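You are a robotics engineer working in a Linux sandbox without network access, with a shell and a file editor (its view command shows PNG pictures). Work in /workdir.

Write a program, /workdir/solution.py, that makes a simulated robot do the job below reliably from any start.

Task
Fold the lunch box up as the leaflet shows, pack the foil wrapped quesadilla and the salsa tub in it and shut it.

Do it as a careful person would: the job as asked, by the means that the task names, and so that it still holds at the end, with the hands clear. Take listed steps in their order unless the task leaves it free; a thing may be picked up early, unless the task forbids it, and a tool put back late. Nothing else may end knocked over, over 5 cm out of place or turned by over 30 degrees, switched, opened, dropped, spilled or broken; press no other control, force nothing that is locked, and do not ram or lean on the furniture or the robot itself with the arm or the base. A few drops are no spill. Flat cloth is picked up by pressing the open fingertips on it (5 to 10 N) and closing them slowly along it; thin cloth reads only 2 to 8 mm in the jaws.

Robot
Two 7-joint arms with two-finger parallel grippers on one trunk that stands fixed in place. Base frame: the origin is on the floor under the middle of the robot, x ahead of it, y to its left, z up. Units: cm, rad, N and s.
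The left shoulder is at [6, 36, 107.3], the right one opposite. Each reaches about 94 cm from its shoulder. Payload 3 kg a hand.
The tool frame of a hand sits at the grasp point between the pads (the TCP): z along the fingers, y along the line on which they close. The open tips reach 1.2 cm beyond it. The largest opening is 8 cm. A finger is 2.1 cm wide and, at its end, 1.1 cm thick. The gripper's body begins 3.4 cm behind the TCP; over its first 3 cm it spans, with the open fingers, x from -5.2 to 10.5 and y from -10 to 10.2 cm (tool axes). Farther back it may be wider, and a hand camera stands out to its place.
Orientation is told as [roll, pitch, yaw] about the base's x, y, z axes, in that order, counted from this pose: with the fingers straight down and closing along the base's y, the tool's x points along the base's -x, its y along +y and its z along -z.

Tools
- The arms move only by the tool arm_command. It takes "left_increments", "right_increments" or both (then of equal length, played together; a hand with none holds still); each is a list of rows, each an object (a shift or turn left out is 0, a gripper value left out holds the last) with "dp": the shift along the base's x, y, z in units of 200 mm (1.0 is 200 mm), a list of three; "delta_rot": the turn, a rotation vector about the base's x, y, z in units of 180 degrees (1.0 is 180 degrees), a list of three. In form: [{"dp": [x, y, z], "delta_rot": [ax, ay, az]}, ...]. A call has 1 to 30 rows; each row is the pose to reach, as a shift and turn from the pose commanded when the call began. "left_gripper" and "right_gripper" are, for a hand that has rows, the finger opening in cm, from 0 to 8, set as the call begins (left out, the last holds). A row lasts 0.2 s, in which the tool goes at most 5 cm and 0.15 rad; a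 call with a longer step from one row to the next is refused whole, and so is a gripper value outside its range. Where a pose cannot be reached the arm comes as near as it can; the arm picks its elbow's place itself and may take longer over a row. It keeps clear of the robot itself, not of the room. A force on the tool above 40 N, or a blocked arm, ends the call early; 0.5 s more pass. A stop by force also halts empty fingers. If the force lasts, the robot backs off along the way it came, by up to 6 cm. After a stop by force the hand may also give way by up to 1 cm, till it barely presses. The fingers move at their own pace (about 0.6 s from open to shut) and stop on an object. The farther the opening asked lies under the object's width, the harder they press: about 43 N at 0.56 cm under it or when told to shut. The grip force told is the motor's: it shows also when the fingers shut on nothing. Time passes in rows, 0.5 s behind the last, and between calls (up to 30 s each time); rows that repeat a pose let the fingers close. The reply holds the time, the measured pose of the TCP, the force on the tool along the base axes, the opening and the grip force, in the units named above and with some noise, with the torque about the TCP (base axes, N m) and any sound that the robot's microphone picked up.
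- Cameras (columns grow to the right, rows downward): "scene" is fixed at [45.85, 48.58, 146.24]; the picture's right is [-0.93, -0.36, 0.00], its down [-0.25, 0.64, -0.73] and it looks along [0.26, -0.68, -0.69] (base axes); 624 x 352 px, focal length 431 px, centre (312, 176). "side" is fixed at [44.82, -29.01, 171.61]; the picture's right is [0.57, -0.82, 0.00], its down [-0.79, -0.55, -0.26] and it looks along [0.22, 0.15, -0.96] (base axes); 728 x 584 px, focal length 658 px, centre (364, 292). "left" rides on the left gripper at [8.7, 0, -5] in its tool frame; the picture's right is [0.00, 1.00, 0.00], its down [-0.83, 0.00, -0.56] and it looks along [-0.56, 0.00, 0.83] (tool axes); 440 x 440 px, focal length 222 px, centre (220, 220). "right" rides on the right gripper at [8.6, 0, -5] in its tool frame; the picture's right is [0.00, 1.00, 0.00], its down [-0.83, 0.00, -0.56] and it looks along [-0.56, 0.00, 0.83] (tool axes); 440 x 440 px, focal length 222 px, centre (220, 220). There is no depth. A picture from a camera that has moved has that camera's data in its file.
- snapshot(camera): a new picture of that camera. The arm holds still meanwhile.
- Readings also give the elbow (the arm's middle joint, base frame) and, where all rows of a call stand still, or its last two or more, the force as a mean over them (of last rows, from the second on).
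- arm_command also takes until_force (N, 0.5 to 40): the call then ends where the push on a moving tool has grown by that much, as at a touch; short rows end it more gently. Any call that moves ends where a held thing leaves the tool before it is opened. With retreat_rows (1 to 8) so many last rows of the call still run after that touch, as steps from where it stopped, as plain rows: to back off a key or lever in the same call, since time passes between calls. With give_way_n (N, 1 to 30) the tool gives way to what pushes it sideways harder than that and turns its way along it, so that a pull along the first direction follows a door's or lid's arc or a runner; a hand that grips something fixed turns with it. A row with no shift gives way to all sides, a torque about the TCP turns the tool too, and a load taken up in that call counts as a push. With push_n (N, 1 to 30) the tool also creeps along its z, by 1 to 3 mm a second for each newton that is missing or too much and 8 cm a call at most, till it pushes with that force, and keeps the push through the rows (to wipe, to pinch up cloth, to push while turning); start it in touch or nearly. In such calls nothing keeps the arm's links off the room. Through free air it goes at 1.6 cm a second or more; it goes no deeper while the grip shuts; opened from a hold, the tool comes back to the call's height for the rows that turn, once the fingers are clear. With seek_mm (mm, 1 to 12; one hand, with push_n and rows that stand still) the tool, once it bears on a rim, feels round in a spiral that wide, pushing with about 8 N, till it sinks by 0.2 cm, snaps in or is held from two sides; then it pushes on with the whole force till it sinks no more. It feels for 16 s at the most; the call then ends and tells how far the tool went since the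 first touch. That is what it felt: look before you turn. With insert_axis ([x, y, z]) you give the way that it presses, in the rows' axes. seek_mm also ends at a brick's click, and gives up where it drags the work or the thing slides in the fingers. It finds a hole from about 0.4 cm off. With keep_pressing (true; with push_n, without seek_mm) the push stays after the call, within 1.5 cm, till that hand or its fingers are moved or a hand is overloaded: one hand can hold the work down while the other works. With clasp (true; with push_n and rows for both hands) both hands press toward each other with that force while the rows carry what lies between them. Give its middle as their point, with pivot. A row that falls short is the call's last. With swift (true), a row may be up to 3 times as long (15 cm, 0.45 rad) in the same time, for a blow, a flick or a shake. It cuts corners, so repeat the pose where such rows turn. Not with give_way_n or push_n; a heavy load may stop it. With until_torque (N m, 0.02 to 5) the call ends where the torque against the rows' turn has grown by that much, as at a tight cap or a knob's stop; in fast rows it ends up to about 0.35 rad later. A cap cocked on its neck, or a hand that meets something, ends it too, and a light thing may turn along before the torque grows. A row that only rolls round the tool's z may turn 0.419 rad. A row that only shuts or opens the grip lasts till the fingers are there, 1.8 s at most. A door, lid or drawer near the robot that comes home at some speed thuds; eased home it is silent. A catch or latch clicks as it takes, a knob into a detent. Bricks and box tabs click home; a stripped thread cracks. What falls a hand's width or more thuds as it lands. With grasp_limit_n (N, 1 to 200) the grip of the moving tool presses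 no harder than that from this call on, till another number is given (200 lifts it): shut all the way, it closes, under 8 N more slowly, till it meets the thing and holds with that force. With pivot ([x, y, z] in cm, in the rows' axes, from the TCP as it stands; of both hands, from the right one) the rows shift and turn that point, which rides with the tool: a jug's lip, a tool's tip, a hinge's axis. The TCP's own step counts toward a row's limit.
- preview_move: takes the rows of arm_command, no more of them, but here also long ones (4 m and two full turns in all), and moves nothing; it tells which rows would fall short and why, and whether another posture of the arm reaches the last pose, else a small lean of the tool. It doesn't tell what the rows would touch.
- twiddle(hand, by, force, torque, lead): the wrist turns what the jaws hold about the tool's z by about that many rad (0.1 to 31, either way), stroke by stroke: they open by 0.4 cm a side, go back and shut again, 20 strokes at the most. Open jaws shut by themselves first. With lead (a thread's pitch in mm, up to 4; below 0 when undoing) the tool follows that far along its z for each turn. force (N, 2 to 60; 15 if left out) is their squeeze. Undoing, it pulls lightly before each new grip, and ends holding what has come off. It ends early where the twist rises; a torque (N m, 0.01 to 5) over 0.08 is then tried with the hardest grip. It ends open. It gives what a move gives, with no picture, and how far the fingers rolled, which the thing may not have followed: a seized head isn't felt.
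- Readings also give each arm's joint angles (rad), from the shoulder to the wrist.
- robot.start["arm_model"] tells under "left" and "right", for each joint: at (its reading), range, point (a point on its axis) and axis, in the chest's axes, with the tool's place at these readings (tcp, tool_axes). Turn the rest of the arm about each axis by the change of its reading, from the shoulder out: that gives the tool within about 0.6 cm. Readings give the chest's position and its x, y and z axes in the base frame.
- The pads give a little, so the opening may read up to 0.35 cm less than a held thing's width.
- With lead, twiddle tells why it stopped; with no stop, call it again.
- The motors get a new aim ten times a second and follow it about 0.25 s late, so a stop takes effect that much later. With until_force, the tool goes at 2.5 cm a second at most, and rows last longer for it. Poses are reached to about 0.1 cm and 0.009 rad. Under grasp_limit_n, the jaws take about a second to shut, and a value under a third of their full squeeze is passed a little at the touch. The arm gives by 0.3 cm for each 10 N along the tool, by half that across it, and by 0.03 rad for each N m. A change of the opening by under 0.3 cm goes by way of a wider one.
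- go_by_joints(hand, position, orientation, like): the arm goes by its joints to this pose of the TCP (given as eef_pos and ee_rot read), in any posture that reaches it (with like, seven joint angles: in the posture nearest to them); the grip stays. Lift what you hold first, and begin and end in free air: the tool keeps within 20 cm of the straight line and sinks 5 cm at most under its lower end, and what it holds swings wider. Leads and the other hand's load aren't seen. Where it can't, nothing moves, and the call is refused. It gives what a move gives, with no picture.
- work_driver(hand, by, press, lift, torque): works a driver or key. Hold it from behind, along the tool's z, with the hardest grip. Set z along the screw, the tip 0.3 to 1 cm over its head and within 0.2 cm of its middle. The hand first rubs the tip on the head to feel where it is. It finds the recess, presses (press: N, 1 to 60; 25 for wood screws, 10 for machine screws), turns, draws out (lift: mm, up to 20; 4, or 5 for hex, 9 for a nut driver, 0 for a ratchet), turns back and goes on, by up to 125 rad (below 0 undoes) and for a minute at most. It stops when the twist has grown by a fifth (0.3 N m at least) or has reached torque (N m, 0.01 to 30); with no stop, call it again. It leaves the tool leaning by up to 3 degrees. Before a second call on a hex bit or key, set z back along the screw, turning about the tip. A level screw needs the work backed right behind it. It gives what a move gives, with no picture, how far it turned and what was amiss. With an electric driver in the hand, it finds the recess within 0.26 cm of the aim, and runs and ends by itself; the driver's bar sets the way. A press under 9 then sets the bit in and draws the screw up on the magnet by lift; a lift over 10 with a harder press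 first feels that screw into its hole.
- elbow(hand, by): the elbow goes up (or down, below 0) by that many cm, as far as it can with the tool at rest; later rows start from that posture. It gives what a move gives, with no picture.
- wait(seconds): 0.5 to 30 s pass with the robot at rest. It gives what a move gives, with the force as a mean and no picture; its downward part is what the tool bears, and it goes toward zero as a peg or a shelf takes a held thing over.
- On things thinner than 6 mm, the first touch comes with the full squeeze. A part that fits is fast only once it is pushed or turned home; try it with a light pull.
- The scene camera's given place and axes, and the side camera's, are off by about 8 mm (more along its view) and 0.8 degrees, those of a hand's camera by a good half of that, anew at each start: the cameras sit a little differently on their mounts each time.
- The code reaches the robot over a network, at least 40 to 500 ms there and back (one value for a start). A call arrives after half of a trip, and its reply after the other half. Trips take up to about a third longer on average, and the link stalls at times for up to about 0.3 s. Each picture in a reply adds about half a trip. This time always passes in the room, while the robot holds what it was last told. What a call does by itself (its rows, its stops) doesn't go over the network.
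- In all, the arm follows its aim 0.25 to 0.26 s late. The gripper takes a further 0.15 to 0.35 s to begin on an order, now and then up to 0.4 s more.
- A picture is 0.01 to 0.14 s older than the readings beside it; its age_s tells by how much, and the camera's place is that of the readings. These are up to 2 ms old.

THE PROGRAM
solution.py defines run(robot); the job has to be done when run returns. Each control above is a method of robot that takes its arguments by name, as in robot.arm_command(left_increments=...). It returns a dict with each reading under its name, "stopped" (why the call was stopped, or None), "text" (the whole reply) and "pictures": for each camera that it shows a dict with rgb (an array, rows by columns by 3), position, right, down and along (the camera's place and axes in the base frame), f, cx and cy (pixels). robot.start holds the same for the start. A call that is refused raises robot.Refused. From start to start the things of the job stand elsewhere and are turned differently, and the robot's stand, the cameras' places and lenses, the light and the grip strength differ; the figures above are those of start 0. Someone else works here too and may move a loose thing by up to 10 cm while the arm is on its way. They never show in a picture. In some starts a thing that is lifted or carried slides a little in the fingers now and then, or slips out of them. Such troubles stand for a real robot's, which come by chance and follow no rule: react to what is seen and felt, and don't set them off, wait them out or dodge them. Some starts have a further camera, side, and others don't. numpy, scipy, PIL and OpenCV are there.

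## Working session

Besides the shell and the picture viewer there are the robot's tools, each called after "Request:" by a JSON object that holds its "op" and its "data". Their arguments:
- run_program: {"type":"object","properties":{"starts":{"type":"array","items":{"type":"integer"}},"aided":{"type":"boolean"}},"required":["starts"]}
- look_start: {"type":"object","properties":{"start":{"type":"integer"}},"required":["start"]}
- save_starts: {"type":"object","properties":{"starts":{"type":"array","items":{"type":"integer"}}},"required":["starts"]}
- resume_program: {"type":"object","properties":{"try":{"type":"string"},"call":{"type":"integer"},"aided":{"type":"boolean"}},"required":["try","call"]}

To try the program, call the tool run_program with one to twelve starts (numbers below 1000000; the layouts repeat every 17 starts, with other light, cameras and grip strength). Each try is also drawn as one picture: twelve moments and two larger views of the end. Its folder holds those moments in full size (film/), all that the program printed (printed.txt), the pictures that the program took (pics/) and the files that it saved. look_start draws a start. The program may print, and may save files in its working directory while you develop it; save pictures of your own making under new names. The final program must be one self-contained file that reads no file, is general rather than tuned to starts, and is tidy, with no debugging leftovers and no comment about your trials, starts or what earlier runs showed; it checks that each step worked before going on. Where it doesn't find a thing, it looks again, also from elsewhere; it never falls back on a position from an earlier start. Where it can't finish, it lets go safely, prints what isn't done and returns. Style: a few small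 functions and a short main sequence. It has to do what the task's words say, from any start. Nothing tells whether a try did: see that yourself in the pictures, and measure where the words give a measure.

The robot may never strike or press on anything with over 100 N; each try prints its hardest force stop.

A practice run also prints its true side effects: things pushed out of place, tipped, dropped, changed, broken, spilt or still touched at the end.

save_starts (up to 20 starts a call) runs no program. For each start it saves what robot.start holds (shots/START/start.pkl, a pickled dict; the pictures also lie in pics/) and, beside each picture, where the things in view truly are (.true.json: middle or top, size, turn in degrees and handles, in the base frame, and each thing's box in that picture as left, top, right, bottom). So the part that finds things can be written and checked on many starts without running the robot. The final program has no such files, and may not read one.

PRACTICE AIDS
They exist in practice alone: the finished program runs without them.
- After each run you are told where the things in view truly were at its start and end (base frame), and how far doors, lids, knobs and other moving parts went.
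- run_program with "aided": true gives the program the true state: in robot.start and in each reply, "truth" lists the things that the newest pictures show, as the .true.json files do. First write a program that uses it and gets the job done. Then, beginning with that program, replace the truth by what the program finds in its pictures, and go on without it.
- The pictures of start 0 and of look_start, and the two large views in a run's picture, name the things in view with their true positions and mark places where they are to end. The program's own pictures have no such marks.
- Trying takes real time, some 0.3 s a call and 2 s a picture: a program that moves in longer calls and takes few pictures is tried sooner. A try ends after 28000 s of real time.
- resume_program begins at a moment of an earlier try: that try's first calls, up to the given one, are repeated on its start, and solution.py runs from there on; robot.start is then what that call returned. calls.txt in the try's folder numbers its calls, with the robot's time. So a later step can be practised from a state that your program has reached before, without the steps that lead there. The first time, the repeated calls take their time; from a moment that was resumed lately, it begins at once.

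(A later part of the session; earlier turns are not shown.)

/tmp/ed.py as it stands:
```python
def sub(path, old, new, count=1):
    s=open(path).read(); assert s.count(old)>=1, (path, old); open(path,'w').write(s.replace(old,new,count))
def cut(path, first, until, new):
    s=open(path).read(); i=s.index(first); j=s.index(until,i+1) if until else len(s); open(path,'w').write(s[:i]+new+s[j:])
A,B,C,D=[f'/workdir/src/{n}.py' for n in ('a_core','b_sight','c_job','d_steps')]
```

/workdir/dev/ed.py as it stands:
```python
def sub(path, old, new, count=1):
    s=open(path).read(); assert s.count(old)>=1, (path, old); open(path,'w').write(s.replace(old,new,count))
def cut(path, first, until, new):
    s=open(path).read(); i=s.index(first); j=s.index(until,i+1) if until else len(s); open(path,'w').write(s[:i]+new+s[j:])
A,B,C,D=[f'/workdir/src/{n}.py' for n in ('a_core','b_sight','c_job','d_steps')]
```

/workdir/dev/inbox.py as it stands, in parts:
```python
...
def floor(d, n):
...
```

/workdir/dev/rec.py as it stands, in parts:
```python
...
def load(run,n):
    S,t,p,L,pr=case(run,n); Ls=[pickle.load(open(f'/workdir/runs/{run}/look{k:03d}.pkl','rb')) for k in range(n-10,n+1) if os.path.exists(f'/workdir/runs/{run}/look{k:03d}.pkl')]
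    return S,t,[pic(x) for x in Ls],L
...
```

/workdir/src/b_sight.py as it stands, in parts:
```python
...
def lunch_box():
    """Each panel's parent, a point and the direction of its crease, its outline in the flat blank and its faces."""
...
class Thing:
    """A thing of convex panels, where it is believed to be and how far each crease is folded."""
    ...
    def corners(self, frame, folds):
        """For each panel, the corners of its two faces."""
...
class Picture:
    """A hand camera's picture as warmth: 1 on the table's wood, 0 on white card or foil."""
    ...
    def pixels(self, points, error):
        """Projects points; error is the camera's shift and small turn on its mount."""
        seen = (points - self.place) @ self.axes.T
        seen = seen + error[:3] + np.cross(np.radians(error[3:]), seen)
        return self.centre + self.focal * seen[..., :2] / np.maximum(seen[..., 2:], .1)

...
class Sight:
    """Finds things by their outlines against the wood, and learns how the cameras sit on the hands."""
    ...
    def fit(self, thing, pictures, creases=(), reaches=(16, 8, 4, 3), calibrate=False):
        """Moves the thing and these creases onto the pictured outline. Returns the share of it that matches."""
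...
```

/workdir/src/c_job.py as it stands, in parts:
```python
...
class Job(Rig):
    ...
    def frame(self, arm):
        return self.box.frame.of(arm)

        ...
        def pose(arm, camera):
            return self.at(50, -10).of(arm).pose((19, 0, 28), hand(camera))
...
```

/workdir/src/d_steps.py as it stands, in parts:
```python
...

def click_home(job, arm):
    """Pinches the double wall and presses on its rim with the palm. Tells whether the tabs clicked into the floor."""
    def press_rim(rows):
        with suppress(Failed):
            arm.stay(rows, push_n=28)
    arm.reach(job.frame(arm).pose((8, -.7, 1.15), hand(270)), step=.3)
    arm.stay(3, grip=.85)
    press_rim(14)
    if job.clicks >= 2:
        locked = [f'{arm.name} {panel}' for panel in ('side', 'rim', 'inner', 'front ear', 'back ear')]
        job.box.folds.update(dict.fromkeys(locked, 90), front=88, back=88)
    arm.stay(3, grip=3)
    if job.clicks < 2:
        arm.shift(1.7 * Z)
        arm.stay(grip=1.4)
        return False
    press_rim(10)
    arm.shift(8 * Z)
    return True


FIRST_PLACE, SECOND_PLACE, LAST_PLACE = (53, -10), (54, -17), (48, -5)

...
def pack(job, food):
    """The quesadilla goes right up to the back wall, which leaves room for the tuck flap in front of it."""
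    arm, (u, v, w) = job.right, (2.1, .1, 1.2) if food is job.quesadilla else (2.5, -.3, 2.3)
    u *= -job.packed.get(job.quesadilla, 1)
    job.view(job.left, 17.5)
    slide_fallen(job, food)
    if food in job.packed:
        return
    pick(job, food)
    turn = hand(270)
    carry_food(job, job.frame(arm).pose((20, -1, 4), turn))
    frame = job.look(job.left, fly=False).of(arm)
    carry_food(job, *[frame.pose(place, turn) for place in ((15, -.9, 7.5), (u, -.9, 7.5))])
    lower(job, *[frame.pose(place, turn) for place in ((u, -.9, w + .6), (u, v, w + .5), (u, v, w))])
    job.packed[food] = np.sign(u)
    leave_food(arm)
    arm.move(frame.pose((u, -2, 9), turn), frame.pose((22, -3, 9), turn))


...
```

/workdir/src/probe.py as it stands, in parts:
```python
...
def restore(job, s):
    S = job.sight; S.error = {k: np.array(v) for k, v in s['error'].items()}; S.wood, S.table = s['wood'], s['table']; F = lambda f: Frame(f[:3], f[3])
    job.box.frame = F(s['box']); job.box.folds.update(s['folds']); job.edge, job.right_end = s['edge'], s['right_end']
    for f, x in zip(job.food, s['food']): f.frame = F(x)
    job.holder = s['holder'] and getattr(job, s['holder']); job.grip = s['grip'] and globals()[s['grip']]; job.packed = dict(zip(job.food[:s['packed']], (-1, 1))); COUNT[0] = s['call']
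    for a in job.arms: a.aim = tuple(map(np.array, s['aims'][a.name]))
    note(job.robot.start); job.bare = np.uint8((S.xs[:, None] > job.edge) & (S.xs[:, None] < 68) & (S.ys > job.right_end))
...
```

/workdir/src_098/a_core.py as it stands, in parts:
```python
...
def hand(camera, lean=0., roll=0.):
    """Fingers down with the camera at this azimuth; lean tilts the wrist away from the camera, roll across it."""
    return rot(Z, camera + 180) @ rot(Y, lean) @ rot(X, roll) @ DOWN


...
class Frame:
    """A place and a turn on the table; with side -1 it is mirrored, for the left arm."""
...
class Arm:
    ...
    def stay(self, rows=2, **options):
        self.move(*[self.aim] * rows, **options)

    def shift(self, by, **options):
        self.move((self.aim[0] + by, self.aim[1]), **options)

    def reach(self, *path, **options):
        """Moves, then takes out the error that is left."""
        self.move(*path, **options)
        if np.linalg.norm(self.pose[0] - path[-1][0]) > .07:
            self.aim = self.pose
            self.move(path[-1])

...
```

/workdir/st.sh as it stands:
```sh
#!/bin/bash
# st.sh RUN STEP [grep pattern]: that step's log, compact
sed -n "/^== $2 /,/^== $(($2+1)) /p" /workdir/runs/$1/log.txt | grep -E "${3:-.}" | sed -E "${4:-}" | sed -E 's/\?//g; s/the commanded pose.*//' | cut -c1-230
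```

```bash
cd /workdir && for s in 86 87 89 90 95 97; do ./st.sh 104_start$s 12 'lower:3|leave_food|STOP' 's/\| BW=([0-9]*) FW=([0-9]*).*@/\1 \2 @/; s/T\[.*//' | cut -c1-200; done; ls runs/104_start86 | grep -v -E 'pkl|state'; grep -n "" runs/104_start86/calls.txt | sed -n 378,384p | cut -c1-400
```

```text
[380] lower:3 r[-2.1 -0.5 3.0] F[-0.8 0.0 -0.1] g4.43 86 87 @48.2,-5.0,-90 Q(-2.1,0.2,1.9) 
   STOP stopped in row 20 (right hand): the force on the tool changed by as much as was asked; 
[381] leave_food:1 r[-2.1 -0.6 3.0] F[-0.8 0.8 2.2] g5.07 86 87 @48.2,-5.0,-90 Q(-2.1,0.2,1.1) 
[382] leave_food:2 r[-2.0 -0.5 6.9] F[-0.3 -0.2 -1.0] g5.07 86 87 @48.2,-5.0,-90 Q(-2.1,0.2,1.1) 
[366] lower:3 r[-2.0 -0.8 3.0] F[-0.0 -0.6 0.4] g4.46 86 86 @48.3,-4.9,-90 Q(-2.0,-0.1,2.0) 
   STOP stopped in row 20 (right hand): the force on the tool changed by as much as was asked; 
[367] leave_food:1 r[-2.0 -0.8 3.0] F[-0.2 0.3 2.5] g5.05 86 86 @48.3,-4.9,-90 Q(-2.0,-0.1,1.1) 
[368] leave_food:2 r[-2.0 -0.8 6.9] F[1.1 0.7 0.3] g5.05 86 86 @48.3,-4.9,-90 Q(-2.0,-0.1,1.1) 
[372] lower:3 r[-2.0 -0.6 3.1] F[-0.1 0.7 0.7] g4.41 87 87 @48.1,-4.9,-90 Q(-2.0,0.2,1.9) 
   STOP stopped in row 20 (right hand): the force on the tool changed by as much as was asked; 
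[373] leave_food:1 r[-2.0 -0.7 3.0] F[-0.3 0.0 1.9] g5.00 87 87 @48.1,-4.9,-90 Q(-2.0,0.2,1.1) 
[374] leave_food:2 r[-1.9 -0.6 6.9] F[0.4 0.3 0.6] g5.00 87 87 @48.1,-4.9,-90 Q(-2.0,0.2,1.1) 
[372] lower:3 r[-1.9 -0.6 3.0] F[0.2 0.8 -0.2] g4.47 86 87 @48.1,-4.9,-90 Q(-2.0,0.1,1.9) 
   STOP stopped in row 20 (right hand): the force on the tool changed by as much as was asked; 
[373] leave_food:1 r[-1.9 -0.6 3.0] F[-0.1 -1.7 2.3] g5.07 86 87 @48.1,-4.9,-90 Q(-2.0,0.1,1.1) 
[374] leave_food:2 r[-1.8 -0.6 6.8] F[-0.1 0.2 -0.2] g5.07 86 87 @48.1,-4.9,-90 Q(-2.0,0.1,1.1) 
[401] lower:3 r[-1.9 -0.9 3.1] F[0.2 -1.5 0.2] g4.43 84 87 @48.5,-4.8,-90 Q(-1.9,-0.3,2.0) 
   STOP stopped in row 20 (right hand): the force on the tool changed by as much as was asked; 
[402] leave_food:1 r[-1.9 -0.8 3.0] F[-0.9 -1.2 2.2] g5.02 84 87 @48.5,-4.8,-90 Q(-2.0,-0.2,1.1) 
[403] leave_food:2 r[-1.9 -0.9 7.0] F[0.3 1.1 -0.9] g5.02 84 87 @48.5,-4.8,-90 Q(-2.0,-0.2,1.1) 
[372] lower:3 r[-2.0 -0.5 3.0] F[1.3 0.1 0.0] g4.46 86 87 @48.6,-4.9,-91 Q(-2.0,0.2,1.9) 
   STOP stopped in row 22 (right hand): the force on the tool changed by as much as was asked; 
[373] leave_food:1 r[-1.9 -0.4 3.0] F[0.1 0.4 1.7] g5.05 86 87 @48.6,-4.9,-91 Q(-2.0,0.3,1.1) 
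[374] leave_food:2 r[-1.9 -0.5 7.0] F[0.9 -0.1 -0.1] g5.05 86 87 @48.6,-4.9,-91 Q(-2.0,0.3,1.1) 
calls.txt
film
film.png
log.txt
pics
printed.txt
solution.py
378:378 705.5 s arm_command
379:379 707.5 s arm_command
380:380 712.4 s arm_command
381:381 714.0 s arm_command
382:382 715.5 s arm_command
383:383 717.7 s arm_command
384:384 719.0 s go_by_joints
```

```bash
cd /workdir && timeout 500 python3 dev/m2.py 3 0 13 2>&1 | sed -n '/^3 12/,$p'; ls runs/104_start86/film runs/104_start86/pics | tail -30
```

```text
3 12 pack 20 calls 27 s
    3 pick:26<pack:8 j6=0.11;
    3 pick:27<pack:8 j6=0.11;
    3 lower:3<pack:13 r bbox/LID=0.1;
    3 leave_food:2<pack:15 r bbox/LID=0.1;
3 13 pack 20 calls 25 s
right end -53 total 384 553
632_right.json
632_right.png
634_left.json
634_left.png
635_right.json
635_right.png
637_left.json
637_left.png
638_right.json
638_right.png
640_right.json
640_right.png
662_left.json
662_left.png
663_right.json
663_right.png
665_left.json
665_left.png
666_right.json
666_right.png
668_left.json
668_left.png
669_right.json
669_right.png
671_left.json
671_left.png
672_right.json
672_right.png
674_right.json
674_right.png
```

```bash
cd /workdir && python3 - <<'EOF'
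exec(open('/workdir/dev/ed.py').read())
sub(D, "u *= -job.packed.get(job.quesadilla, 1)", "u *= -job.packed.get(job.quesadilla, -1)")
EOF
sed -i "s/dict(zip(job.food\[:s\['packed'\]\], (-1, 1)))/dict(zip(job.food[:s['packed']], (1, -1)))/" src/probe.py
for d in runs/104_start*; do echo "#### $(basename $d)"; awk '/^==/{s=$2" "$3; k=$2} /^\[/{n=$1} /FAILED|STOP|REFUSED|FIT recover lunch/{ if ($0 !~ /force on the tool changed/ && $0 !~ /FAILED.*stopped in row/ && k<15) print "   ", s, n, substr($0,4,150)}' $d/log.txt | head -8; done
```

```text
#### 104_start101
#### 104_start83
    11 place_box [370] FAILED check:2 the box is not as expected
    11 place_box [394] FIT recover lunch box True [-0.07  0.07 -0.01] 0 front 90/86 back 88/86 lid 0/0 left side 89/89 right side 89/89
#### 104_start86
#### 104_start87
#### 104_start88
#### 104_start89
#### 104_start90
    13 pack [389] STOP stopped in row 10 (right hand): the held thing left the tool; the commanded pose is now the measured one | 
    13 pack [390] FAILED check:2 the salsa tub slipped out
    13 pack [418] FIT recover lunch box True [-0.04  0.16  0.02] 0 front 90/87 back 89/86 lid -0/0 left side 89/89 right side 89/89
#### 104_start91
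#### 104_start94
#### 104_start95
    8 lock_right_side [262] STOP stopped in row 3 (right hand): the held thing left the tool; the commanded pose is now the measured one | 
    8 lock_right_side [276] STOP stopped in row 3 (right hand): the held thing left the tool; the commanded pose is now the measured one | 
    10 lock_left_side [343] STOP stopped in row 3 (left hand): the held thing left the tool; the commanded pose is now the measured one | 
#### 104_start96
#### 104_start97
```

```bash
cd /workdir && ./st.sh 104_start83 11 . 's/LBE.*RWT=[0-9]*//' | head -14; echo; ./st.sh 104_start90 13 . 's/BW=.*@/@/' | cut -c1-170 | sed -n '8,22p;40,75p'
```

```text
== 11 place_box t 642.9
[366] hold_box:9 l[7.9 -0.4 8.1] F[0.4 -0.6 0.1] g2.98 r[8.6 -5.8 24.2] F[-0.1 -0.7 -1.2] g2.47 | BW=86 FW=86  @54.2,-17.1,-89
[367] hold_box:9 r[15.8 -2.5 24.2] F[0.2 0.8 -0.5] g2.47 | BW=86 FW=86  @54.2,-17.1,-89
[368] hold_box:10 l[8.2 -0.5 24.4] F[-0.2 1.0 0.6] g2.98 | BW=86 FW=86  @54.2,-17.1,-89
[369] hold_box:10 l[15.1 2.0 24.2] F[-0.2 -0.0 0.6] g2.98 | BW=86 FW=86  @54.2,-17.1,-89
[370] hold_box:10 | BW=86 FW=86  @54.2,-17.1,-89
   FIT hold_box:10 lunch box q=0.46 err [-0.16 -0.15 -0.01] 0.4 prior [-0.11  0.09] front 92/86 back 87/86
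   FAILED check:2 the box is not as expected
[371] clear_hands:11 l[15.1 2.1 24.2] F[0.4 0.3 -0.1] g4.46 | BW=86 FW=86  @54.2,-17.1,-89
[372] clear_hands:12 l[15.1 2.2 25.1] F[-0.8 0.6 0.2] g4.46 | BW=86 FW=86  @54.2,-17.1,-89
[373] clear_hands:13 l[15.1 2.1 31.3] F[0.7 -0.3 0.2] g4.46 | BW=86 FW=86  @54.2,-17.1,-89
[374] clear_hands:11 r[15.9 -2.5 24.2] F[0.4 0.2 -0.2] g4.46 | BW=86 FW=86  @54.2,-17.1,-89
[375] clear_hands:12 r[15.8 -2.4 25.2] F[0.0 0.2 -0.3] g4.46 | BW=86 FW=86  @54.2,-17.1,-89
[376] clear_hands:13 r[15.9 -2.5 31.2] F[0.2 0.3 -0.8] g4.46 | BW=86 FW=86  @54.2,-17.1,-89

   FIT pick:14 salsa tub q=0.86 err [0.09 0.04 0.02] 156.4 prior [0.13 0.05]
[382] pick:22 | @48.1,-4.9,-90 Q(-2.0,0.1,1.1) T[69.7, -43.1, 75.0]-156
[383] pick:25 r[38.1 21.5 4.1] F[-0.2 -0.5 1.1] g7.48 | @48.1,-4.9,-90 Q(-2.0,0.1,1.1) T[69.7, -43.1, 75.0]-156
[384] pick:25 r[38.3 21.5 3.9] F[-0.0 -0.1 -0.3] g7.48 | @48.1,-4.9,-90 Q(-2.0,0.1,1.1) T[69.7, -43.1, 75.0]-156
[385] pick:26 r[38.4 21.4 2.1] F[-0.2 0.3 -0.4] g7.48 | @48.1,-4.9,-90 Q(-2.0,0.1,1.1) T[69.7, -43.1, 75.0]-156
[386] still_there:1 | @48.1,-4.9,-90 Q(-2.0,0.1,1.1) T[69.7, -43.1, 75.0]-156
[387] pick:27 r[38.4 21.4 2.1] F[-0.2 -0.3 0.0] g4.13 | @48.1,-4.9,-90 Q(-2.0,0.1,1.1) T[69.7, -43.3, 75.0]-155
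[388] pick:30 r[38.4 21.5 5.1] F[0.2 0.5 -0.9] g4.13 | @48.1,-4.9,-90 Q(-2.0,0.1,1.1) T[69.7, -43.3, 77.9]-155
[389] pack:10 r[20.1 -0.4 5.1] F[0.8 -0.8 -0.2] g2.14 | @48.1,-4.9,-90 Q(-2.0,0.1,1.1) T[56.8, -32.4, 75.0]-154
   STOP stopped in row 10 (right hand): the held thing left the tool; 
[390] pack:10 r[20.1 -0.2 5.2] F[-1.1 0.6 -0.3] g0.14 | @48.1,-4.9,-90 Q(-2.0,0.1,1.1) T[56.8, -32.4, 75.0]-154
   FAILED check:2 the salsa tub slipped out
[391] clear_hands:11 l[17.4 2.3 24.2] F[0.5 -0.3 -0.6] g4.50 | @48.1,-4.9,-90 Q(-2.0,0.1,1.1) T[56.8, -32.4, 75.0]-154
[392] clear_hands:12 l[17.5 2.2 25.2] F[-0.2 -0.5 -0.9] g4.50 | @48.1,-4.9,-90 Q(-2.0,0.1,1.1) T[56.8, -32.4, 75.0]-154
[393] clear_hands:13 l[17.5 2.2 31.1] F[0.5 -0.2 -0.3] g4.50 | @48.1,-4.9,-90 Q(-2.0,0.1,1.1) T[56.8, -32.4, 75.0]-154
[411] survey:10 | @48.1,-4.9,-90 Q(-2.0,0.1,1.1) T[56.8, -32.4, 75.0]-154
[412] survey:10 | @48.1,-4.9,-90 Q(-2.0,0.1,1.1) T[56.8, -32.4, 75.0]-154
[413] survey:8 l[13.9 1.9 29.3] F[0.2 0.2 0.0] g7.99 r[24.1 2.0 29.2] F[0.6 -1.4 0.3] g7.95 | @48.1,-4.9,-90 Q(-2.0,0.1,1.1) T[56.8, -32.4, 75.0]-154
[414] survey:10 | @48.1,-4.9,-90 Q(-2.0,0.1,1.1) T[56.8, -32.4, 75.0]-154
[415] survey:10 | @48.1,-4.9,-90 Q(-2.0,0.1,1.1) T[56.8, -32.4, 75.0]-154
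[416] survey:8 l[13.9 1.8 29.2] F[-0.1 0.4 -0.2] g7.99 r[24.1 2.0 29.3] F[-0.2 0.5 -0.4] g7.95 | @48.1,-4.9,-90 Q(-2.0,0.1,1.1) T[56.8, -32.4, 75.0]-154
[417] survey:10 | @48.1,-4.9,-90 Q(-2.0,0.1,1.1) T[56.8, -32.4, 75.0]-154
[418] survey:10 | @48.1,-4.9,-90 Q(-2.0,0.1,1.1) T[56.8, -32.4, 75.0]-154
   FIT recover lunch box True [-0.04  0.16  0.02] 0 front 90/87 back 89/86 lid -0/0 left side 89/89 right side 89/89
[419] recover:7 l[17.6 2.2 24.2] F[-0.4 1.1 -0.8] g7.99 r[24.1 1.9 29.3] F[0.2 0.6 0.2] g7.95 | @48.1,-4.9,-90 Q(-2.0,0.1,1.1) T[56.8, -32.4, 75.0]-154
[420] recover:7 | @48.1,-4.9,-90 Q(-2.0,0.1,1.1) T[56.8, -32.4, 75.0]-154
   FIT recover:7 lunch box q=0.94 err [0.1  0.16 0.02] 0.9 prior [-0.04  0.16]
[421] recover:7 | @48.1,-4.9,-90 Q(-2.0,0.1,1.1) T[56.8, -32.4, 75.0]-154
   FIT recover:7 salsa tub q=0.96 err [ 0.01 -0.02  0.02] 154.1 prior [-0. -0.]
[422] pack:4 l[17.4 2.1 24.2] F[0.6 -0.4 -0.2] g7.99 | @48.1,-4.9,-90 Q(-2.0,0.1,1.1) T[56.8, -32.4, 75.0]-154
[423] pick:13 r[24.1 1.9 29.3] F[-0.2 0.4 -0.2] g7.34 | @48.1,-4.9,-90 Q(-2.0,0.1,1.1) T[56.8, -32.4, 75.0]-154
[424] pick:13 r[27.5 8.7 14.0] F[0.6 -0.2 0.4] g7.34 | @48.1,-4.9,-90 Q(-2.0,0.1,1.1) T[56.8, -32.4, 75.0]-154
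[425] pick:13 r[27.6 8.6 11.0] F[-0.8 0.6 1.0] g7.34 | @48.1,-4.9,-90 Q(-2.0,0.1,1.1) T[56.8, -32.4, 75.0]-154
[426] pick:14 | @48.1,-4.9,-90 Q(-2.0,0.1,1.1) T[56.8, -32.4, 75.0]-154
   FIT pick:14 salsa tub q=0.86 err [ 0.07 -0.03  0.02] 154.5 prior [-0. -0.]
[427] pick:22 | @48.1,-4.9,-90 Q(-2.0,0.1,1.1) T[56.8, -32.4, 75.0]-154
[428] pick:25 r[27.6 8.5 4.1] F[0.1 -0.5 -0.4] g7.34 | @48.1,-4.9,-90 Q(-2.0,0.1,1.1) T[59.6, -27.7, 75.0]-154
[429] pick:25 r[27.5 8.7 3.9] F[0.1 0.1 -0.7] g7.34 | @48.1,-4.9,-90 Q(-2.0,0.1,1.1) T[59.6, -27.7, 75.0]-154
[430] pick:26 r[27.4 8.8 3.2] F[0.4 -0.5 2.5] g7.34 | @48.1,-4.9,-90 Q(-2.0,0.1,1.1) T[59.7, -27.7, 75.0]-154
   STOP stopped in row 5 (right hand): the force on the tool changed by as much as was asked; 
   FAILED check:2 stopped in row 5 (right hand): the force on the tool changed by as much as was asked; 
[431] pick:13 r[27.5 8.6 13.9] F[-0.9 -0.1 -0.6] g7.34 | @48.1,-4.9,-90 Q(-2.0,0.1,1.1) T[59.7, -27.7, 75.0]-154
[432] pick:13 r[27.4 8.6 14.0] F[0.0 0.3 -0.4] g7.34 | @48.1,-4.9,-90 Q(-2.0,0.1,1.1) T[59.7, -27.7, 75.0]-154
[433] pick:13 r[27.6 8.6 11.0] F[0.4 -0.3 0.3] g7.34 | @48.1,-4.9,-90 Q(-2.0,0.1,1.1) T[59.7, -27.7, 75.0]-154
[434] pick:14 | @48.1,-4.9,-90 Q(-2.0,0.1,1.1) T[59.7, -27.7, 75.0]-154
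   FIT pick:14 salsa tub q=0.86 err [0.17 0.06 0.02] 154.1 prior [0.22 0.23]
[435] pick:13 r[27.6 8.7 14.0] F[-0.4 0.6 -0.8] g7.34 | @48.1,-4.9,-90 Q(-2.0,0.1,1.1) T[59.7, -27.7, 75.0]-154
[436] pick:13 r[22.9 11.4 14.0] F[0.2 -0.3 0.0] g7.34 | @48.1,-4.9,-90 Q(-2.0,0.1,1.1) T[59.7, -27.7, 75.0]-154
[437] pick:13 r[22.9 11.5 11.1] F[0.0 0.5 0.0] g7.34 | @48.1,-4.9,-90 Q(-2.0,0.1,1.1) T[59.7, -27.7, 75.0]-154
[438] pick:14 | @48.1,-4.9,-90 Q(-2.0,0.1,1.1) T[59.7, -27.7, 75.0]-154
   FIT pick:14 salsa tub q=0.86 err [0.11 0.02 0.02] 153.4 prior [ 0.05 -0.13]
```

```bash
cd /workdir && ./st.sh 104_start95 8 'click_home|press_rim|STOP|FIT|lock_right' 's/LBE.*RBE/RBE/; s/LFE=[0-9]* //' | cut -c1-200 | tail -32; ./st.sh 104_start95 10 'click_home|press_rim|STOP|FIT|lock_left' 's/RBE.*RWT=[0-9]*//' | cut -c1-200 | tail -22
```

```text
[247] lock_right_side:19 l[8.9 1.9 5.7] F[0.6 2.1 16.8] g7.95 | BW=85 FW=93 RBE=81 RFE=88 ROW=44 RWT=2 @54.2,-10.0,-93
   FIT lock_right_side:19 lunch box q=0.93 err [0.04 0.04 0.  ] -0.3 prior [0.04 0.18] front 95/93 back 87/85 right side 47/44
[256] lock_right_side:23 l[9.0 1.9 5.8] F[-0.2 0.9 8.3] g7.96 | BW=85 FW=92 RBE=89 RFE=90 RIW=105 ROW=90 RWT=70 @54.1,-10.1,-93 tilt1
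[257] lock_right_side:23 l[9.0 2.0 5.8] F[-1.2 1.5 5.3] g7.96 r[8.0 -0.6 3.1] F[-2.0 -0.9 -1.4] g1.41 | BW=85 FW=92 RBE=89 RFE=90 RIW=105 ROW=90 RWT=70 @54.1,-10.1,-93 tilt1
[258] lock_right_side:23 l[9.0 1.9 5.9] F[-0.5 1.8 4.9] g7.96 | BW=85 FW=92 RBE=89 RFE=90 RIW=105 ROW=90 RWT=70 @54.1,-10.1,-93 tilt1
[259] lock_right_side:23 l[9.0 1.9 5.9] F[-0.4 0.5 4.2] g7.99 r[8.0 -0.6 3.1] F[-3.1 -1.0 0.3] g1.41 | BW=85 FW=92 RBE=89 RFE=90 RIW=105 ROW=90 RWT=70 @54.1,-10.1,-93 tilt1
[260] lock_right_side:23 l[8.9 1.8 6.0] F[-1.0 0.6 2.9] g7.99 | BW=85 FW=91 RBE=89 RFE=90 RIW=105 ROW=90 RWT=69 @54.1,-10.1,-93 tilt1
[261] click_home:5 l[9.0 1.8 6.0] F[0.7 0.5 2.9] g7.99 r[7.9 -0.6 2.4] F[-0.7 -0.4 0.9] g1.41 | BW=85 FW=91 RBE=89 RFE=90 RIW=107 ROW=90 RWT=67 @54.1,-10.1,-93
[262] click_home:6 r[8.0 -0.6 2.4] F[-1.1 1.0 1.0] g2.36 | BW=85 FW=91 RBE=89 RFE=89 RIW=104 ROW=89 RWT=65 @54.1,-10.0,-93
   STOP stopped in row 3 (right hand): the held thing left the tool; 
[263] click_home:6 r[8.1 -0.6 2.3] F[-0.8 -1.0 -0.7] g0.86 | BW=85 FW=90 RBE=90 RFE=90 RIW=113 ROW=90 RWT=67 @54.1,-10.0,-93
[264] press_rim:2 l[8.9 1.8 6.0] F[0.5 1.3 1.9] g8.00 r[8.0 -0.6 2.3] F[3.6 -9.2 27.0] g0.88 | BW=85 FW=89 RBE=90 RFE=90 RIW=111 ROW=90 RWT=69 @54.1,-10.0,-93
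[265] click_home:11 r[8.0 -0.5 2.3] F[0.6 -0.2 2.0] g2.99 | BW=85 FW=88 RBE=89 RFE=89 RIW=101 ROW=89 RWT=65 @54.1,-10.0,-93
[266] click_home:13 l[9.1 1.8 6.0] F[-0.0 1.0 2.5] g7.99 r[7.8 -0.5 2.8] F[-0.6 -0.0 0.0] g3.00 | BW=85 FW=88 RBE=89 RFE=89 RIW=102 ROW=88 RWT=62 @54.1,-10.2,-93 tilt1
[267] click_home:14 l[9.2 1.9 6.0] F[0.1 0.2 2.9] g7.99 r[7.7 -0.4 2.8] F[1.4 0.4 -0.5] g1.45 | BW=85 FW=88 LOW=2 RBE=89 RFE=90 RIW=111 ROW=90 RWT=62 @54.0,-10.3,-93 tilt1
[268] lock_right_side:29 l[9.3 2.1 5.5] F[1.8 3.6 15.3] g7.96 | BW=85 FW=92 LOW=2 RBE=89 RFE=90 RIW=111 ROW=90 RWT=62 @54.0,-10.3,-93 tilt2
[269] lock_right_side:23 l[9.3 2.1 5.6] F[1.0 3.7 9.7] g7.96 | BW=85 FW=92 LOW=2 RBE=89 RFE=90 RIW=111 ROW=90 RWT=62 @54.0,-10.3,-93 tilt1
[270] lock_right_side:23 l[9.2 2.0 5.7] F[1.2 2.9 7.0] g7.97 | BW=85 FW=91 LLW=2 LOW=2 RBE=89 RFE=90 RIW=111 ROW=90 RWT=62 @54.0,-10.3,-93 tilt1
[271] lock_right_side:23 l[9.2 2.0 5.8] F[-0.6 1.6 4.7] g7.97 | BW=85 FW=91 LLW=2 LOW=2 RBE=89 RFE=90 RIW=111 ROW=90 RWT=62 @54.0,-10.3,-93 tilt1
[272] lock_right_side:23 l[9.2 2.0 5.8] F[0.2 0.9 4.2] g7.97 | BW=85 FW=91 LLW=2 LOW=2 RBE=89 RFE=90 RIW=111 ROW=90 RWT=62 @54.0,-10.3,-93 tilt1
[273] lock_right_side:23 l[9.2 2.0 5.9] F[-1.0 -0.0 0.7] g8.00 | BW=85 FW=91 LLW=2 LOW=2 RBE=89 RFE=90 RIW=111 ROW=90 RWT=62 @54.0,-10.3,-93 tilt1
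[274] click_home:5 l[9.1 2.1 5.9] F[-0.2 0.6 2.5] g8.01 r[7.8 -0.5 2.4] F[0.4 -0.7 1.6] g1.45 | BW=85 FW=91 LLW=2 RBE=89 RFE=90 RIW=111 ROW=90 RWT=63 @53.9,-10.2,-93
[275] click_home:5 r[7.8 -0.4 2.3] F[0.2 -0.2 0.8] g1.44 | BW=85 FW=91 LLW=2 RBE=89 RFE=90 RIW=110 ROW=90 RWT=63 @53.9,-10.2,-93
[276] click_home:6 l[8.9 2.1 5.9] F[0.4 -0.0 1.2] g8.00 r[7.9 -0.4 2.3] F[-1.0 0.3 -0.8] g2.25 | BW=85 FW=90 RBE=89 RFE=89 RIW=107 ROW=89 RWT=63 @53.9,-10.0,-93
   STOP stopped in row 3 (right hand): the held thing left the tool; 
[277] click_home:6 r[8.1 -0.4 2.3] F[-0.3 -0.6 0.0] g0.93 | BW=85 FW=81 RBE=90 RFE=90 RIW=115 ROW=90 RWT=65 @53.9,-10.0,-93
[278] press_rim:2 r[8.0 -0.3 1.8] F[2.9 -5.3 26.3] g0.94 | BW=85 FW=82 RBE=90 RFE=90 RIW=101 ROW=90 RWT=79 @53.9,-10.0,-93
[279] click_home:11 r[8.1 -0.3 2.1] F[0.7 -0.4 2.9] g2.99 | BW=85 FW=83 RBE=89 RFE=89 RIW=101 ROW=90 RWT=78 @53.9,-10.0,-93 heard: click, click
[280] press_rim:2 r[7.9 -0.4 1.8] F[2.2 -7.1 30.8] g2.99 | BW=85 FW=83 RBE=91 RFE=91 RIW=98 ROW=91 RWT=82 @53.9,-10.0,-92
[281] click_home:17 r[8.0 -0.4 8.6] F[0.0 -0.2 -0.5] g2.99 | BW=85 FW=83 RBE=89 RFE=89 RIW=97 ROW=89 RWT=82 @53.9,-10.0,-92
[282] lock_right_side:25 l[9.1 2.3 7.4] F[-1.1 -0.2 -0.3] g7.94 r[7.8 -0.3 8.7] F[-0.0 0.6 0.7] g2.99 | BW=85 FW=83 RBE=89 RFE=89 RIW=97 ROW=89 RWT=82 @53.8,-10.2,-92
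[283] lock_right_side:26 l[19.3 3.5 16.3] F[-0.3 0.1 0.4] g7.94 | BW=84 FW=83 LFE=71 RBE=89 RFE=89 RIW=97 ROW=89 RWT=82 @53.8,-10.2,-92
== 10 lock_left_side t 591.7
   FIT hold_box:15 lunch box q=0.93 err [0.07 0.21 0.  ] 0.8 prior [0.07 0.21] back 86/84
[343] lock_left_side:8 l[7.5 -0.6 3.3] F[-0.1 -1.1 1.5] g2.26 | BW=84 FW=87 LBE=89 LFE=89 LIW=89 LOW=88 LWT=70  @54.0,-16.8,-90
   STOP stopped in row 3 (left hand): the held thing left the tool; 
[344] lock_left_side:8 l[8.0 -0.7 3.5] F[0.6 0.3 -0.9] g0.96 | BW=84 FW=87 LBE=90 LFE=90 LIW=108 LOW=90 LWT=70  @54.2,-17.3,-90 tilt1
[345] lock_left_side:9 l[8.1 -0.5 3.5] F[0.6 -0.4 0.0] g1.39 | BW=84 FW=87 LBE=90 LFE=90 LIW=109 LOW=90 LWT=70  @54.2,-17.3,-89
[346] click_home:5 l[8.0 -0.6 2.3] F[-0.6 0.6 0.6] g1.39 | BW=84 FW=87 LBE=90 LFE=90 LIW=109 LOW=90 LWT=70  @54.2,-17.3,-89
[347] click_home:6 l[8.0 -0.6 2.3] F[0.7 -0.7 0.7] g0.94 | BW=84 FW=87 LBE=90 LFE=90 LIW=109 LOW=90 LWT=71  @54.2,-17.3,-89
[348] press_rim:2 l[8.0 -0.6 1.9] F[5.5 -6.3 27.9] g0.95 r[8.1 -6.2 10.2] F[0.1 -0.1 -0.8] g2.48 | BW=84 FW=87 LBE=89 LFE=90 LIW=90 LOW=90 LWT=90  @54.4,-17.5,-89 heard: click, click
[349] click_home:11 l[8.0 -0.5 2.0] F[-0.6 -0.0 1.0] g3.02 r[8.1 -6.1 10.2] F[-0.3 -0.1 -0.5] g2.48 | BW=84 FW=87 LBE=89 LFE=89 LIW=90 LOW=89 LWT=89  @54.4,-17.5,-89
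[350] press_rim:2 l[7.9 -0.5 1.8] F[6.4 -9.0 27.0] g3.02 r[8.0 -6.3 10.2] F[-0.2 0.1 0.3] g2.48 | BW=84 FW=87 LBE=90 LFE=91 LIW=90 LOW=90 LWT=89  @54.5,-17.6,-89
[351] click_home:17 l[8.0 -0.7 8.4] F[-0.3 -0.8 0.6] g3.02 r[8.1 -6.2 10.2] F[-0.1 0.8 0.9] g2.48 | BW=84 FW=87 LBE=89 LFE=89 LIW=90 LOW=89 LWT=89  @54.5,-17.5,-89
```

```bash
cd /workdir && cat runs/104_start*/log.txt runs/098_start*/log.txt | awk '/^== /{s=$2} /FIT .* q=/{ match($0,/q=[0-9.]*/); q=substr($0,RSTART+2,RLENGTH-2)+0; k=sprintf("%02d %s %s",s,$2,$3); if ($3=="lunch") {n[k]++; if (!(k in m) || q<m[k]) m[k]=q; t[k]+=q}} END{for (k in n) if (m[k]<.72) printf "%s n=%d min=%.2f mean=%.2f\n",k,n[k],m[k],t[k]/n[k]}' | sort; grep -h "FIT" runs/104_start83/log.txt | awk '{print $2,$5}' | tr '\n' ' ' | cut -c1-1200; ls runs/104_start83/pics | grep -E "^3[67]"
```

```text
09 hold_box:10 lunch n=24 min=0.59 mean=0.90
11 hold_box:10 lunch n=24 min=0.46 mean=0.88
11 hold_box:15 lunch n=23 min=0.58 mean=0.90
12 pack:11 lunch n=12 min=0.56 mean=0.88
13 pack:11 lunch n=12 min=0.59 mean=0.87
14 fold_wings:2 lunch n=22 min=0.69 mean=0.88
15 tuck_lid:6 lunch n=22 min=0.65 mean=0.93
get_bearings:4 q=0.98 feel_table:9 q=0.94 get_bearings:6 q=0.98 get_bearings:8 err get_bearings:8 q=0.96 pick:14 err set_aside:5 err bring_to_edge:5 q=0.97 bring_to_edge:5 q=0.94 bring_to_edge:5 q=0.97 bring_to_edge:5 q=0.95 bring_to_edge:5 q=0.88 bring_to_edge:5 q=0.87 raise_front:20 q=0.90 raise_back:5 q=0.89 raise_back:24 q=0.83 hold_box:10 q=0.77 hold_box:10 q=0.90 hold_box:15 q=0.86 fold_right_ears:6 q=0.87 fold_right_ears:9 q=0.88 hold_box:15 q=0.88 crease_flap:25 q=0.90 hold_box:10 q=0.91 hold_box:15 q=0.90 fold_left_ears:4 q=0.89 hold_box:15 q=0.90 lock_right_side:19 q=0.93 hold_box:10 q=0.92 hold_box:15 q=0.91 crease_left_flap:7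 q=0.90 crease_flap:25 q=0.91 hold_box:15 q=0.92 hold_box:10 q=0.46 recover True recover:7 err recover:7 q=0.96 hold_box:10 q=0.82 hold_box:15 q=0.93 pick:14 err pack:11 q=0.86 pick:14 q=0.86 pack:11 q=0.86 fold_wings:2 q=0.84 tuck_lid:6 q=0.95 recover True recover True recover True recover True recover True 
375_left.json
375_left.png
```

```bash
cd /workdir && grep -H -E "FIT .*lunch box q=0\.[456]" runs/104_start*/log.txt runs/098_start*/log.txt | sed 's/runs.//; s/.log.txt//' | cut -c1-150; ls dev; python3 - <<'EOF'
import pickle, cv2, numpy as np
exec(open('/workdir/src/a_core.py').read()); exec(open('/workdir/src/b_sight.py').read())
out=[]
for run,n in (('104_start83',370),):
    L=pickle.load(open(f'/workdir/runs/{run}/look{n}.pkl','rb')); P=pickle.load(open(f'/workdir/runs/{run}/fit{n}_lunc.pkl','rb'))
    S=Sight(); S.error,S.wood,S.table=P['error'],P['wood'],P['table']
    box=Thing('b',lunch_box(),Frame(P['frame'][:3],P['frame'][3])); box.folds=P['folds']
    p=Picture(L['picture'],L['camera']); q=S.fit(box,[p],P['creases']); print(q, P['wood'], {k:round(v) for k,v in box.folds.items()})
    im=cv2.resize(np.ascontiguousarray(L['picture']['rgb'][:,:,::-1]),None,fx=2,fy=2)
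    for c in box.corners(box.frame,box.folds):
        cv2.polylines(im,[np.int32(2*p.pixels(c[0],S.error[p.camera]))],True,(0,0,255),1)
    w=np.uint8(np.clip(1+(p.colour-S.wood[p.camera])/.4,0,1.5)*170)
    out+= [im, cv2.resize(cv2.cvtColor(w,cv2.COLOR_GRAY2BGR),None,fx=2,fy=2)]
cv2.imwrite('/tmp/v1.png',cv2.resize(np.hstack(out),None,fx=.75,fy=.75))
EOF
```

```text
104_start83:   FIT hold_box:10 lunch box q=0.46 err [-0.16 -0.15 -0.01] 0.4 prior [-0.11  0.09] front 92/86 back 87/86
104_start88:   FIT pack:11 lunch box q=0.56 err [-0.1  0.1  0. ] 2.2 prior [-0.19  0.09]
104_start88:   FIT pack:11 lunch box q=0.59 err [-0.03  0.18  0.  ] 1.9 prior [ 0. -0.]
104_start88:   FIT fold_wings:2 lunch box q=0.69 err [-0.07  0.15  0.  ] 0.6 prior [-0.03  0.18] lid 1/0
104_start95:   FIT hold_box:10 lunch box q=0.59 err [-0.05  0.03  0.  ] -0.4 prior [-0.17  0.44] front 86/83 back 86/84
104_start95:   FIT hold_box:15 lunch box q=0.58 err [0.09 0.09 0.  ] -1.0 prior [-0.  -0.2] back 85/84
104_start95:   FIT tuck_lid:6 lunch box q=0.65 err [0.13 0.09 0.  ] -0.9 prior [-0.33 -0.16] lid 4/5
clk.py
common.py
drag.py
e1.py
e10.py
e11.py
e12.py
e13.py
e14.py
e15.py
e16.py
e17.py
e18.py
e19.py
e2.py
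e20.py
e21.py
e22.py
e23.py
e24.py
e3.py
e4.py
e5.py
e6.py
e7.py
e8.py
e9.py
ears.py
ed.py
ev.py
food.py
food2.py
food3.py
handview.py
inbox.py
kin.py
lib.py
m1.py
m2.py
mock.py
model.py
outline.py
q.py
rec.py
s1.py
s2.py
s3.py
s4.py
s5.py
s6.py
s7.py
t1.py
t10.py
t11.py
t12.py
t13.py
t14.py
t15.py
t16.py
t17.py
t18.py
t19.py
t2.py
t20.py
t3.py
t4.py
t5.py
t6.py
t7.py
t8.py
t9.py
v.py
v1.py
0.46153846153846156 {'left': np.float32(0.36614323), 'right': np.float32(0.4023497)} {'floor': 0, 'front': 92, 'back': 87, 'lid': 0, 'tuck': 0, 'left side': 41, 'left rim': 0, 'left inner': 0, 'left front ear': 86, 'left back ear': 83, 'left wing': 0, 'right side': 90, 'right rim': 90, 'right inner': 90, 'right front ear': 90, 'right back ear': 90, 'right wing': 0}
```

View /tmp/v1.png

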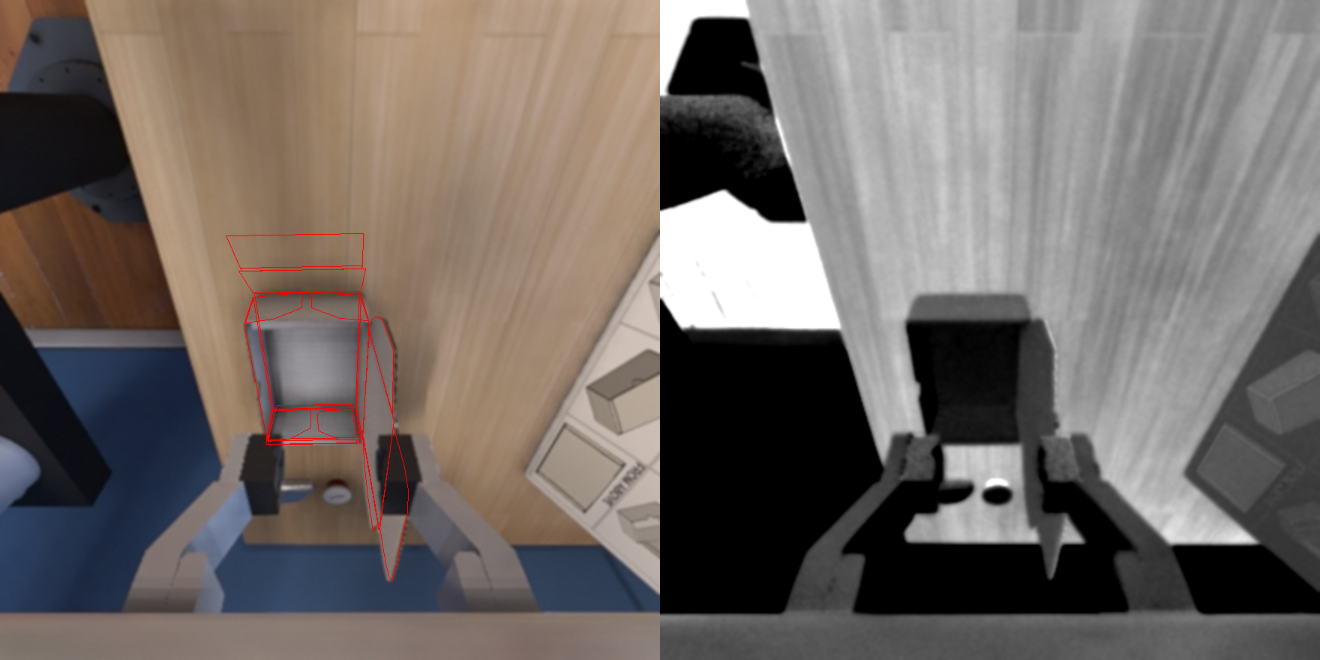

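```bash
cd /workdir && python3 - <<'EOF'
exec(open('/workdir/dev/ed.py').read())
cut(D, 'def click_home', 'FIRST_PLACE, SECOND', '''def click_home(job, arm):
    """Pinches the double wall and presses on its rim with the palm. Tells whether the tabs clicked into the floor."""
    def press_rim(rows):
        with suppress(Failed):
            arm.stay(rows, push_n=28)
    arm.reach(job.frame(arm).pose((8, -.7, 1.15), hand(270)), step=.3)
    arm.stay(3, grip=.85)
    press_rim(14)
    arm.stay(3, grip=3, jolts=2)
    if job.clicks < 2:
        arm.shift(1.7 * Z)
        arm.stay(grip=1.4)
        return False
    locked = [f'{arm.name} {panel}' for panel in ('side', 'rim', 'inner', 'front ear', 'back ear')]
    job.box.folds.update(dict.fromkeys(locked, 90), front=88, back=88)
    press_rim(10)
    arm.shift(8 * Z)
    return True


''')
EOF
for d in runs/104_start* runs/098_start* runs/097_start*; do echo -n "$(basename $d): "; awk '/^== /{s=$2} /heard/{ sub(/.*heard/,"",$NF); l=$0; sub(/.*heard: /,"",l); printf "%s/%s[%s] ", s, $2, l} END{print ""}' $d/log.txt; done | sed 's/click_home/ch/g; s/press_rim/pr/g' | cut -c1-200
```

```text
104_start101: 8/pr:2[click, click] 10/pr:2[click, click] 
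104_start83: 8/pr:2[click, click] 10/ch:11[click, click] 
104_start86: 8/pr:2[click, click] 10/pr:2[click, click] 
104_start87: 8/pr:2[click, click] 10/pr:2[click, click] 
104_start88: 8/pr:2[click, click] 10/pr:2[click, click] 
104_start89: 8/pr:2[click, click] 10/pr:2[click, click] 
104_start90: 8/pr:2[click, click] 10/pr:2[click, click] 
104_start91: 8/pr:2[click, click] 10/pr:2[click, click] 
104_start94: 8/pr:2[click, click] 10/pr:2[click, click] 
104_start95: 8/ch:11[click, click] 10/pr:2[click, click] 
104_start96: 8/pr:2[click, click] 10/pr:2[click, click] 
104_start97: 8/pr:2[click, click] 10/pr:2[click, click] 
098_start41: 8/ch:4[click, click] 10/ch:4[click, click] 
098_start44: 8/ch:4[click, click] 10/ch:4[click, click] 
098_start58: 8/ch:4[click, click] 10/ch:4[click, click] 
098_start66: 8/ch:4[click, click] 10/ch:4[click, click] 
098_start68: 8/ch:4[click, click] 10/ch:4[click, click] 
098_start71: 8/ch:4[click, click] 10/ch:4[click, click] 
098_start74: 8/ch:4[click, click] 10/ch:4[click, click] 
098_start76: 8/ch:4[click, click] 10/ch:4[click, click] 
098_start79: 8/ch:4[click, click] 10/ch:4[click, click] 
098_start80: 8/ch:4[click, click] 10/ch:4[click, click] 
098_start81: 8/ch:4[click, click] 10/ch:4[click, click] 
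098_start82: 8/ch:4[click, click] 10/ch:4[click, click] 
097_start36: 8/ch:4[click, click] 10/ch:4[click, click] 
097_start41: 8/ch:4[click, click] 10/ch:4[click, click] 
097_start43: 8/ch:4[click, click] 10/ch:4[click, click] 
097_start44: 
097_start48: 8/ch:4[click, click] 10/ch:4[click, click] 
097_start52: 8/ch:4[click, click] 10/ch:4[click, click] 
097_start53: 8/ch:4[click, click] 10/ch:4[click, click] 
097_start55: 8/ch:4[click, click] 10/ch:4[click, click] 
097_start56: 8/ch:4[click, click] 10/ch:4[click, click] 
097_start58: 8/ch:4[click, click] 10/ch:4[click, click] 
097_start66: 8/ch:4[click, click] 10/ch:4[click, click] 
097_start67: 8/ch:4[click, click] 10/ch:4[click, click] 
```

```bash
cd /workdir && cat > dev/show.py <<'EOF'
import pickle, cv2, numpy as np, sys, glob
exec(open('/workdir/src/a_core.py').read()); exec(open('/workdir/src/b_sight.py').read())
out=[]
for a in sys.argv[1:]:
    run,n=a.split(':'); n=int(n)
    L=pickle.load(open(f'/workdir/runs/{run}/look{n:03d}.pkl','rb')); P=pickle.load(open(f'/workdir/runs/{run}/fit{n:03d}_lunc.pkl','rb'))
    S=Sight(); S.error,S.wood,S.table=P['error'],P['wood'],P['table']
    box=Thing('b',lunch_box(),Frame(P['frame'][:3],P['frame'][3])); box.folds=P['folds']
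    p=Picture(L['picture'],L['camera']); q=S.fit(box,[p],P['creases']); print(q, P['wood'], {k:round(v) for k,v in box.folds.items()})
    im=cv2.resize(np.ascontiguousarray(L['picture']['rgb'][:,:,::-1]),None,fx=2,fy=2)
    corners=box.corners(box.frame,box.folds)
    for c in corners:
        cv2.polylines(im,[np.int32(2*p.pixels(c[0],S.error[p.camera]))],True,(0,0,255),1)
    w=np.uint8(np.clip(1+(p.colour-S.wood[p.camera])/.4,0,1.5)*170)
    out+= [im[200:800,150:750], cv2.resize(cv2.cvtColor(w,cv2.COLOR_GRAY2BGR),None,fx=2,fy=2)[200:800,150:750]]
cv2.imwrite('/tmp/v1.png',np.hstack(out))
EOF
grep -B1 "FIT pack:11" runs/104_start88/log.txt | cut -c1-60; n=$(grep -B1 "FIT pack:11" runs/104_start88/log.txt | head -1 | tr -d '[' | cut -d']' -f1); python3 dev/show.py 104_start88:$n
```

```text
[380] pack:11 | BW=86 FW=86 LBE=89? LFE=89? LIW=87? LOW=89? 
   FIT pack:11 lunch box q=0.56 err [-0.1  0.1  0. ] 2.2 pri
--
[401] pack:11 | BW=86 FW=86 LBE=89? LFE=89? LIW=87? LOW=89? 
   FIT pack:11 lunch box q=0.59 err [-0.03  0.18  0.  ] 1.9 
0.5641025641025641 {'left': np.float32(0.3040576), 'right': np.float32(0.41104317)} {'floor': 0, 'front': 88, 'back': 86, 'lid': 0, 'tuck': 0, 'left side': 90, 'left rim': 90, 'left inner': 90, 'left front ear': 90, 'left back ear': 90, 'left wing': 0, 'right side': 90, 'right rim': 90, 'right inner': 90, 'right front ear': 90, 'right back ear': 90, 'right wing': 0}
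```

View /tmp/v1.png

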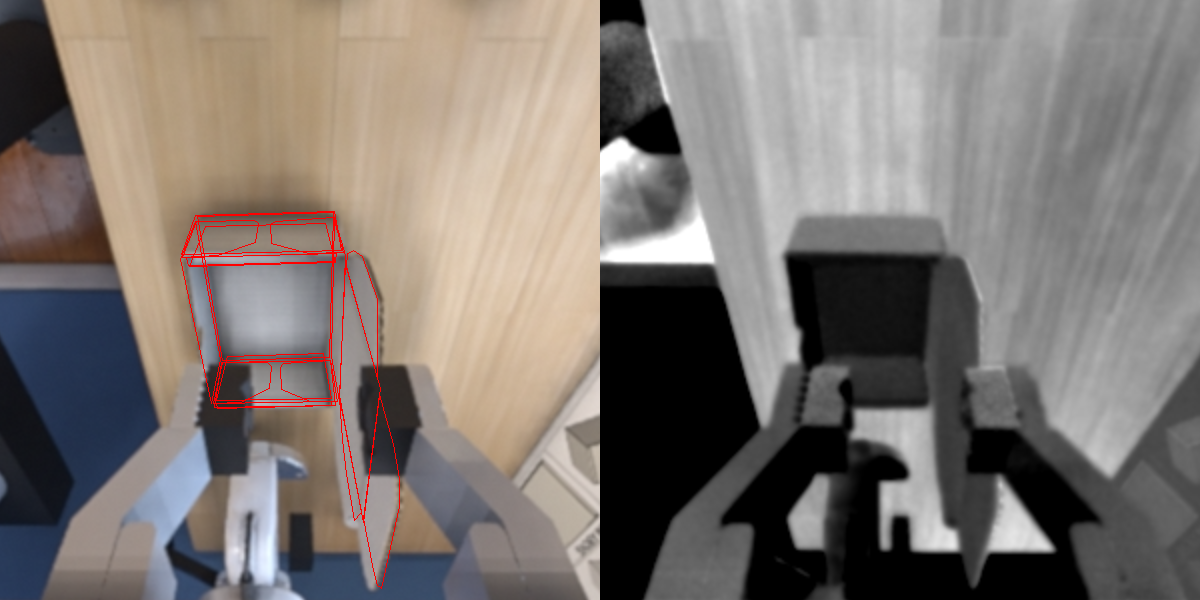

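```bash
cd /workdir && nproc; cat dev/ev.py | head -50
```

```text
2
exec(open('/workdir/dev/v.py').read())
import os
src=open('/workdir/src/b_sight.py').read()
def evaluate(runs, variants):
    cases=[]
    for f in sorted(sum([glob.glob(f'/workdir/runs/{r}/fit*_lunc.pkl') for r in runs],[])):
        run=f.split('/')[-2]; n=int(f.split('/')[-1][3:6])
        if not os.path.exists(f'/workdir/runs/{run}/look{n:03d}.pkl') or os.path.exists(f'/workdir/runs/{run}/look{n-1:03d}.pkl') or n<30: continue
        cases.append((run,n))
    out={}
    for name,subs in variants.items():
        s=src
        for a,b in subs: assert a in s,a; s=s.replace(a,b)
        exec(s,globals())
        for run,n in cases:
            S,t,p,L,pr=case(run,n)
            if 'lunch box' not in L['fresh']: continue
            q=S.fit(t,[p],pr['creases']); B=trueframe(L['truth']); T=truefolds(L['truth'])
            e=B.local(t.frame.origin)
            out.setdefault((run,n,L['where']),[]).append((q,e[0],e[1],wrap(t.frame.yaw-B.yaw),max([abs(t.folds[c]-T[c]) for c in pr['creases']] or [0])))
    for k,v in out.items(): print(k[0],k[1],k[2][:20].ljust(20),' | '.join('%.2f %5.2f %5.2f %4.1f %2.0f'%x for x in v))
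    A=np.array(list(out.values())); print('min q',A[:,:,0].min(0)); print('rms',np.sqrt((A[:,:,1:]**2).mean(0)))
```

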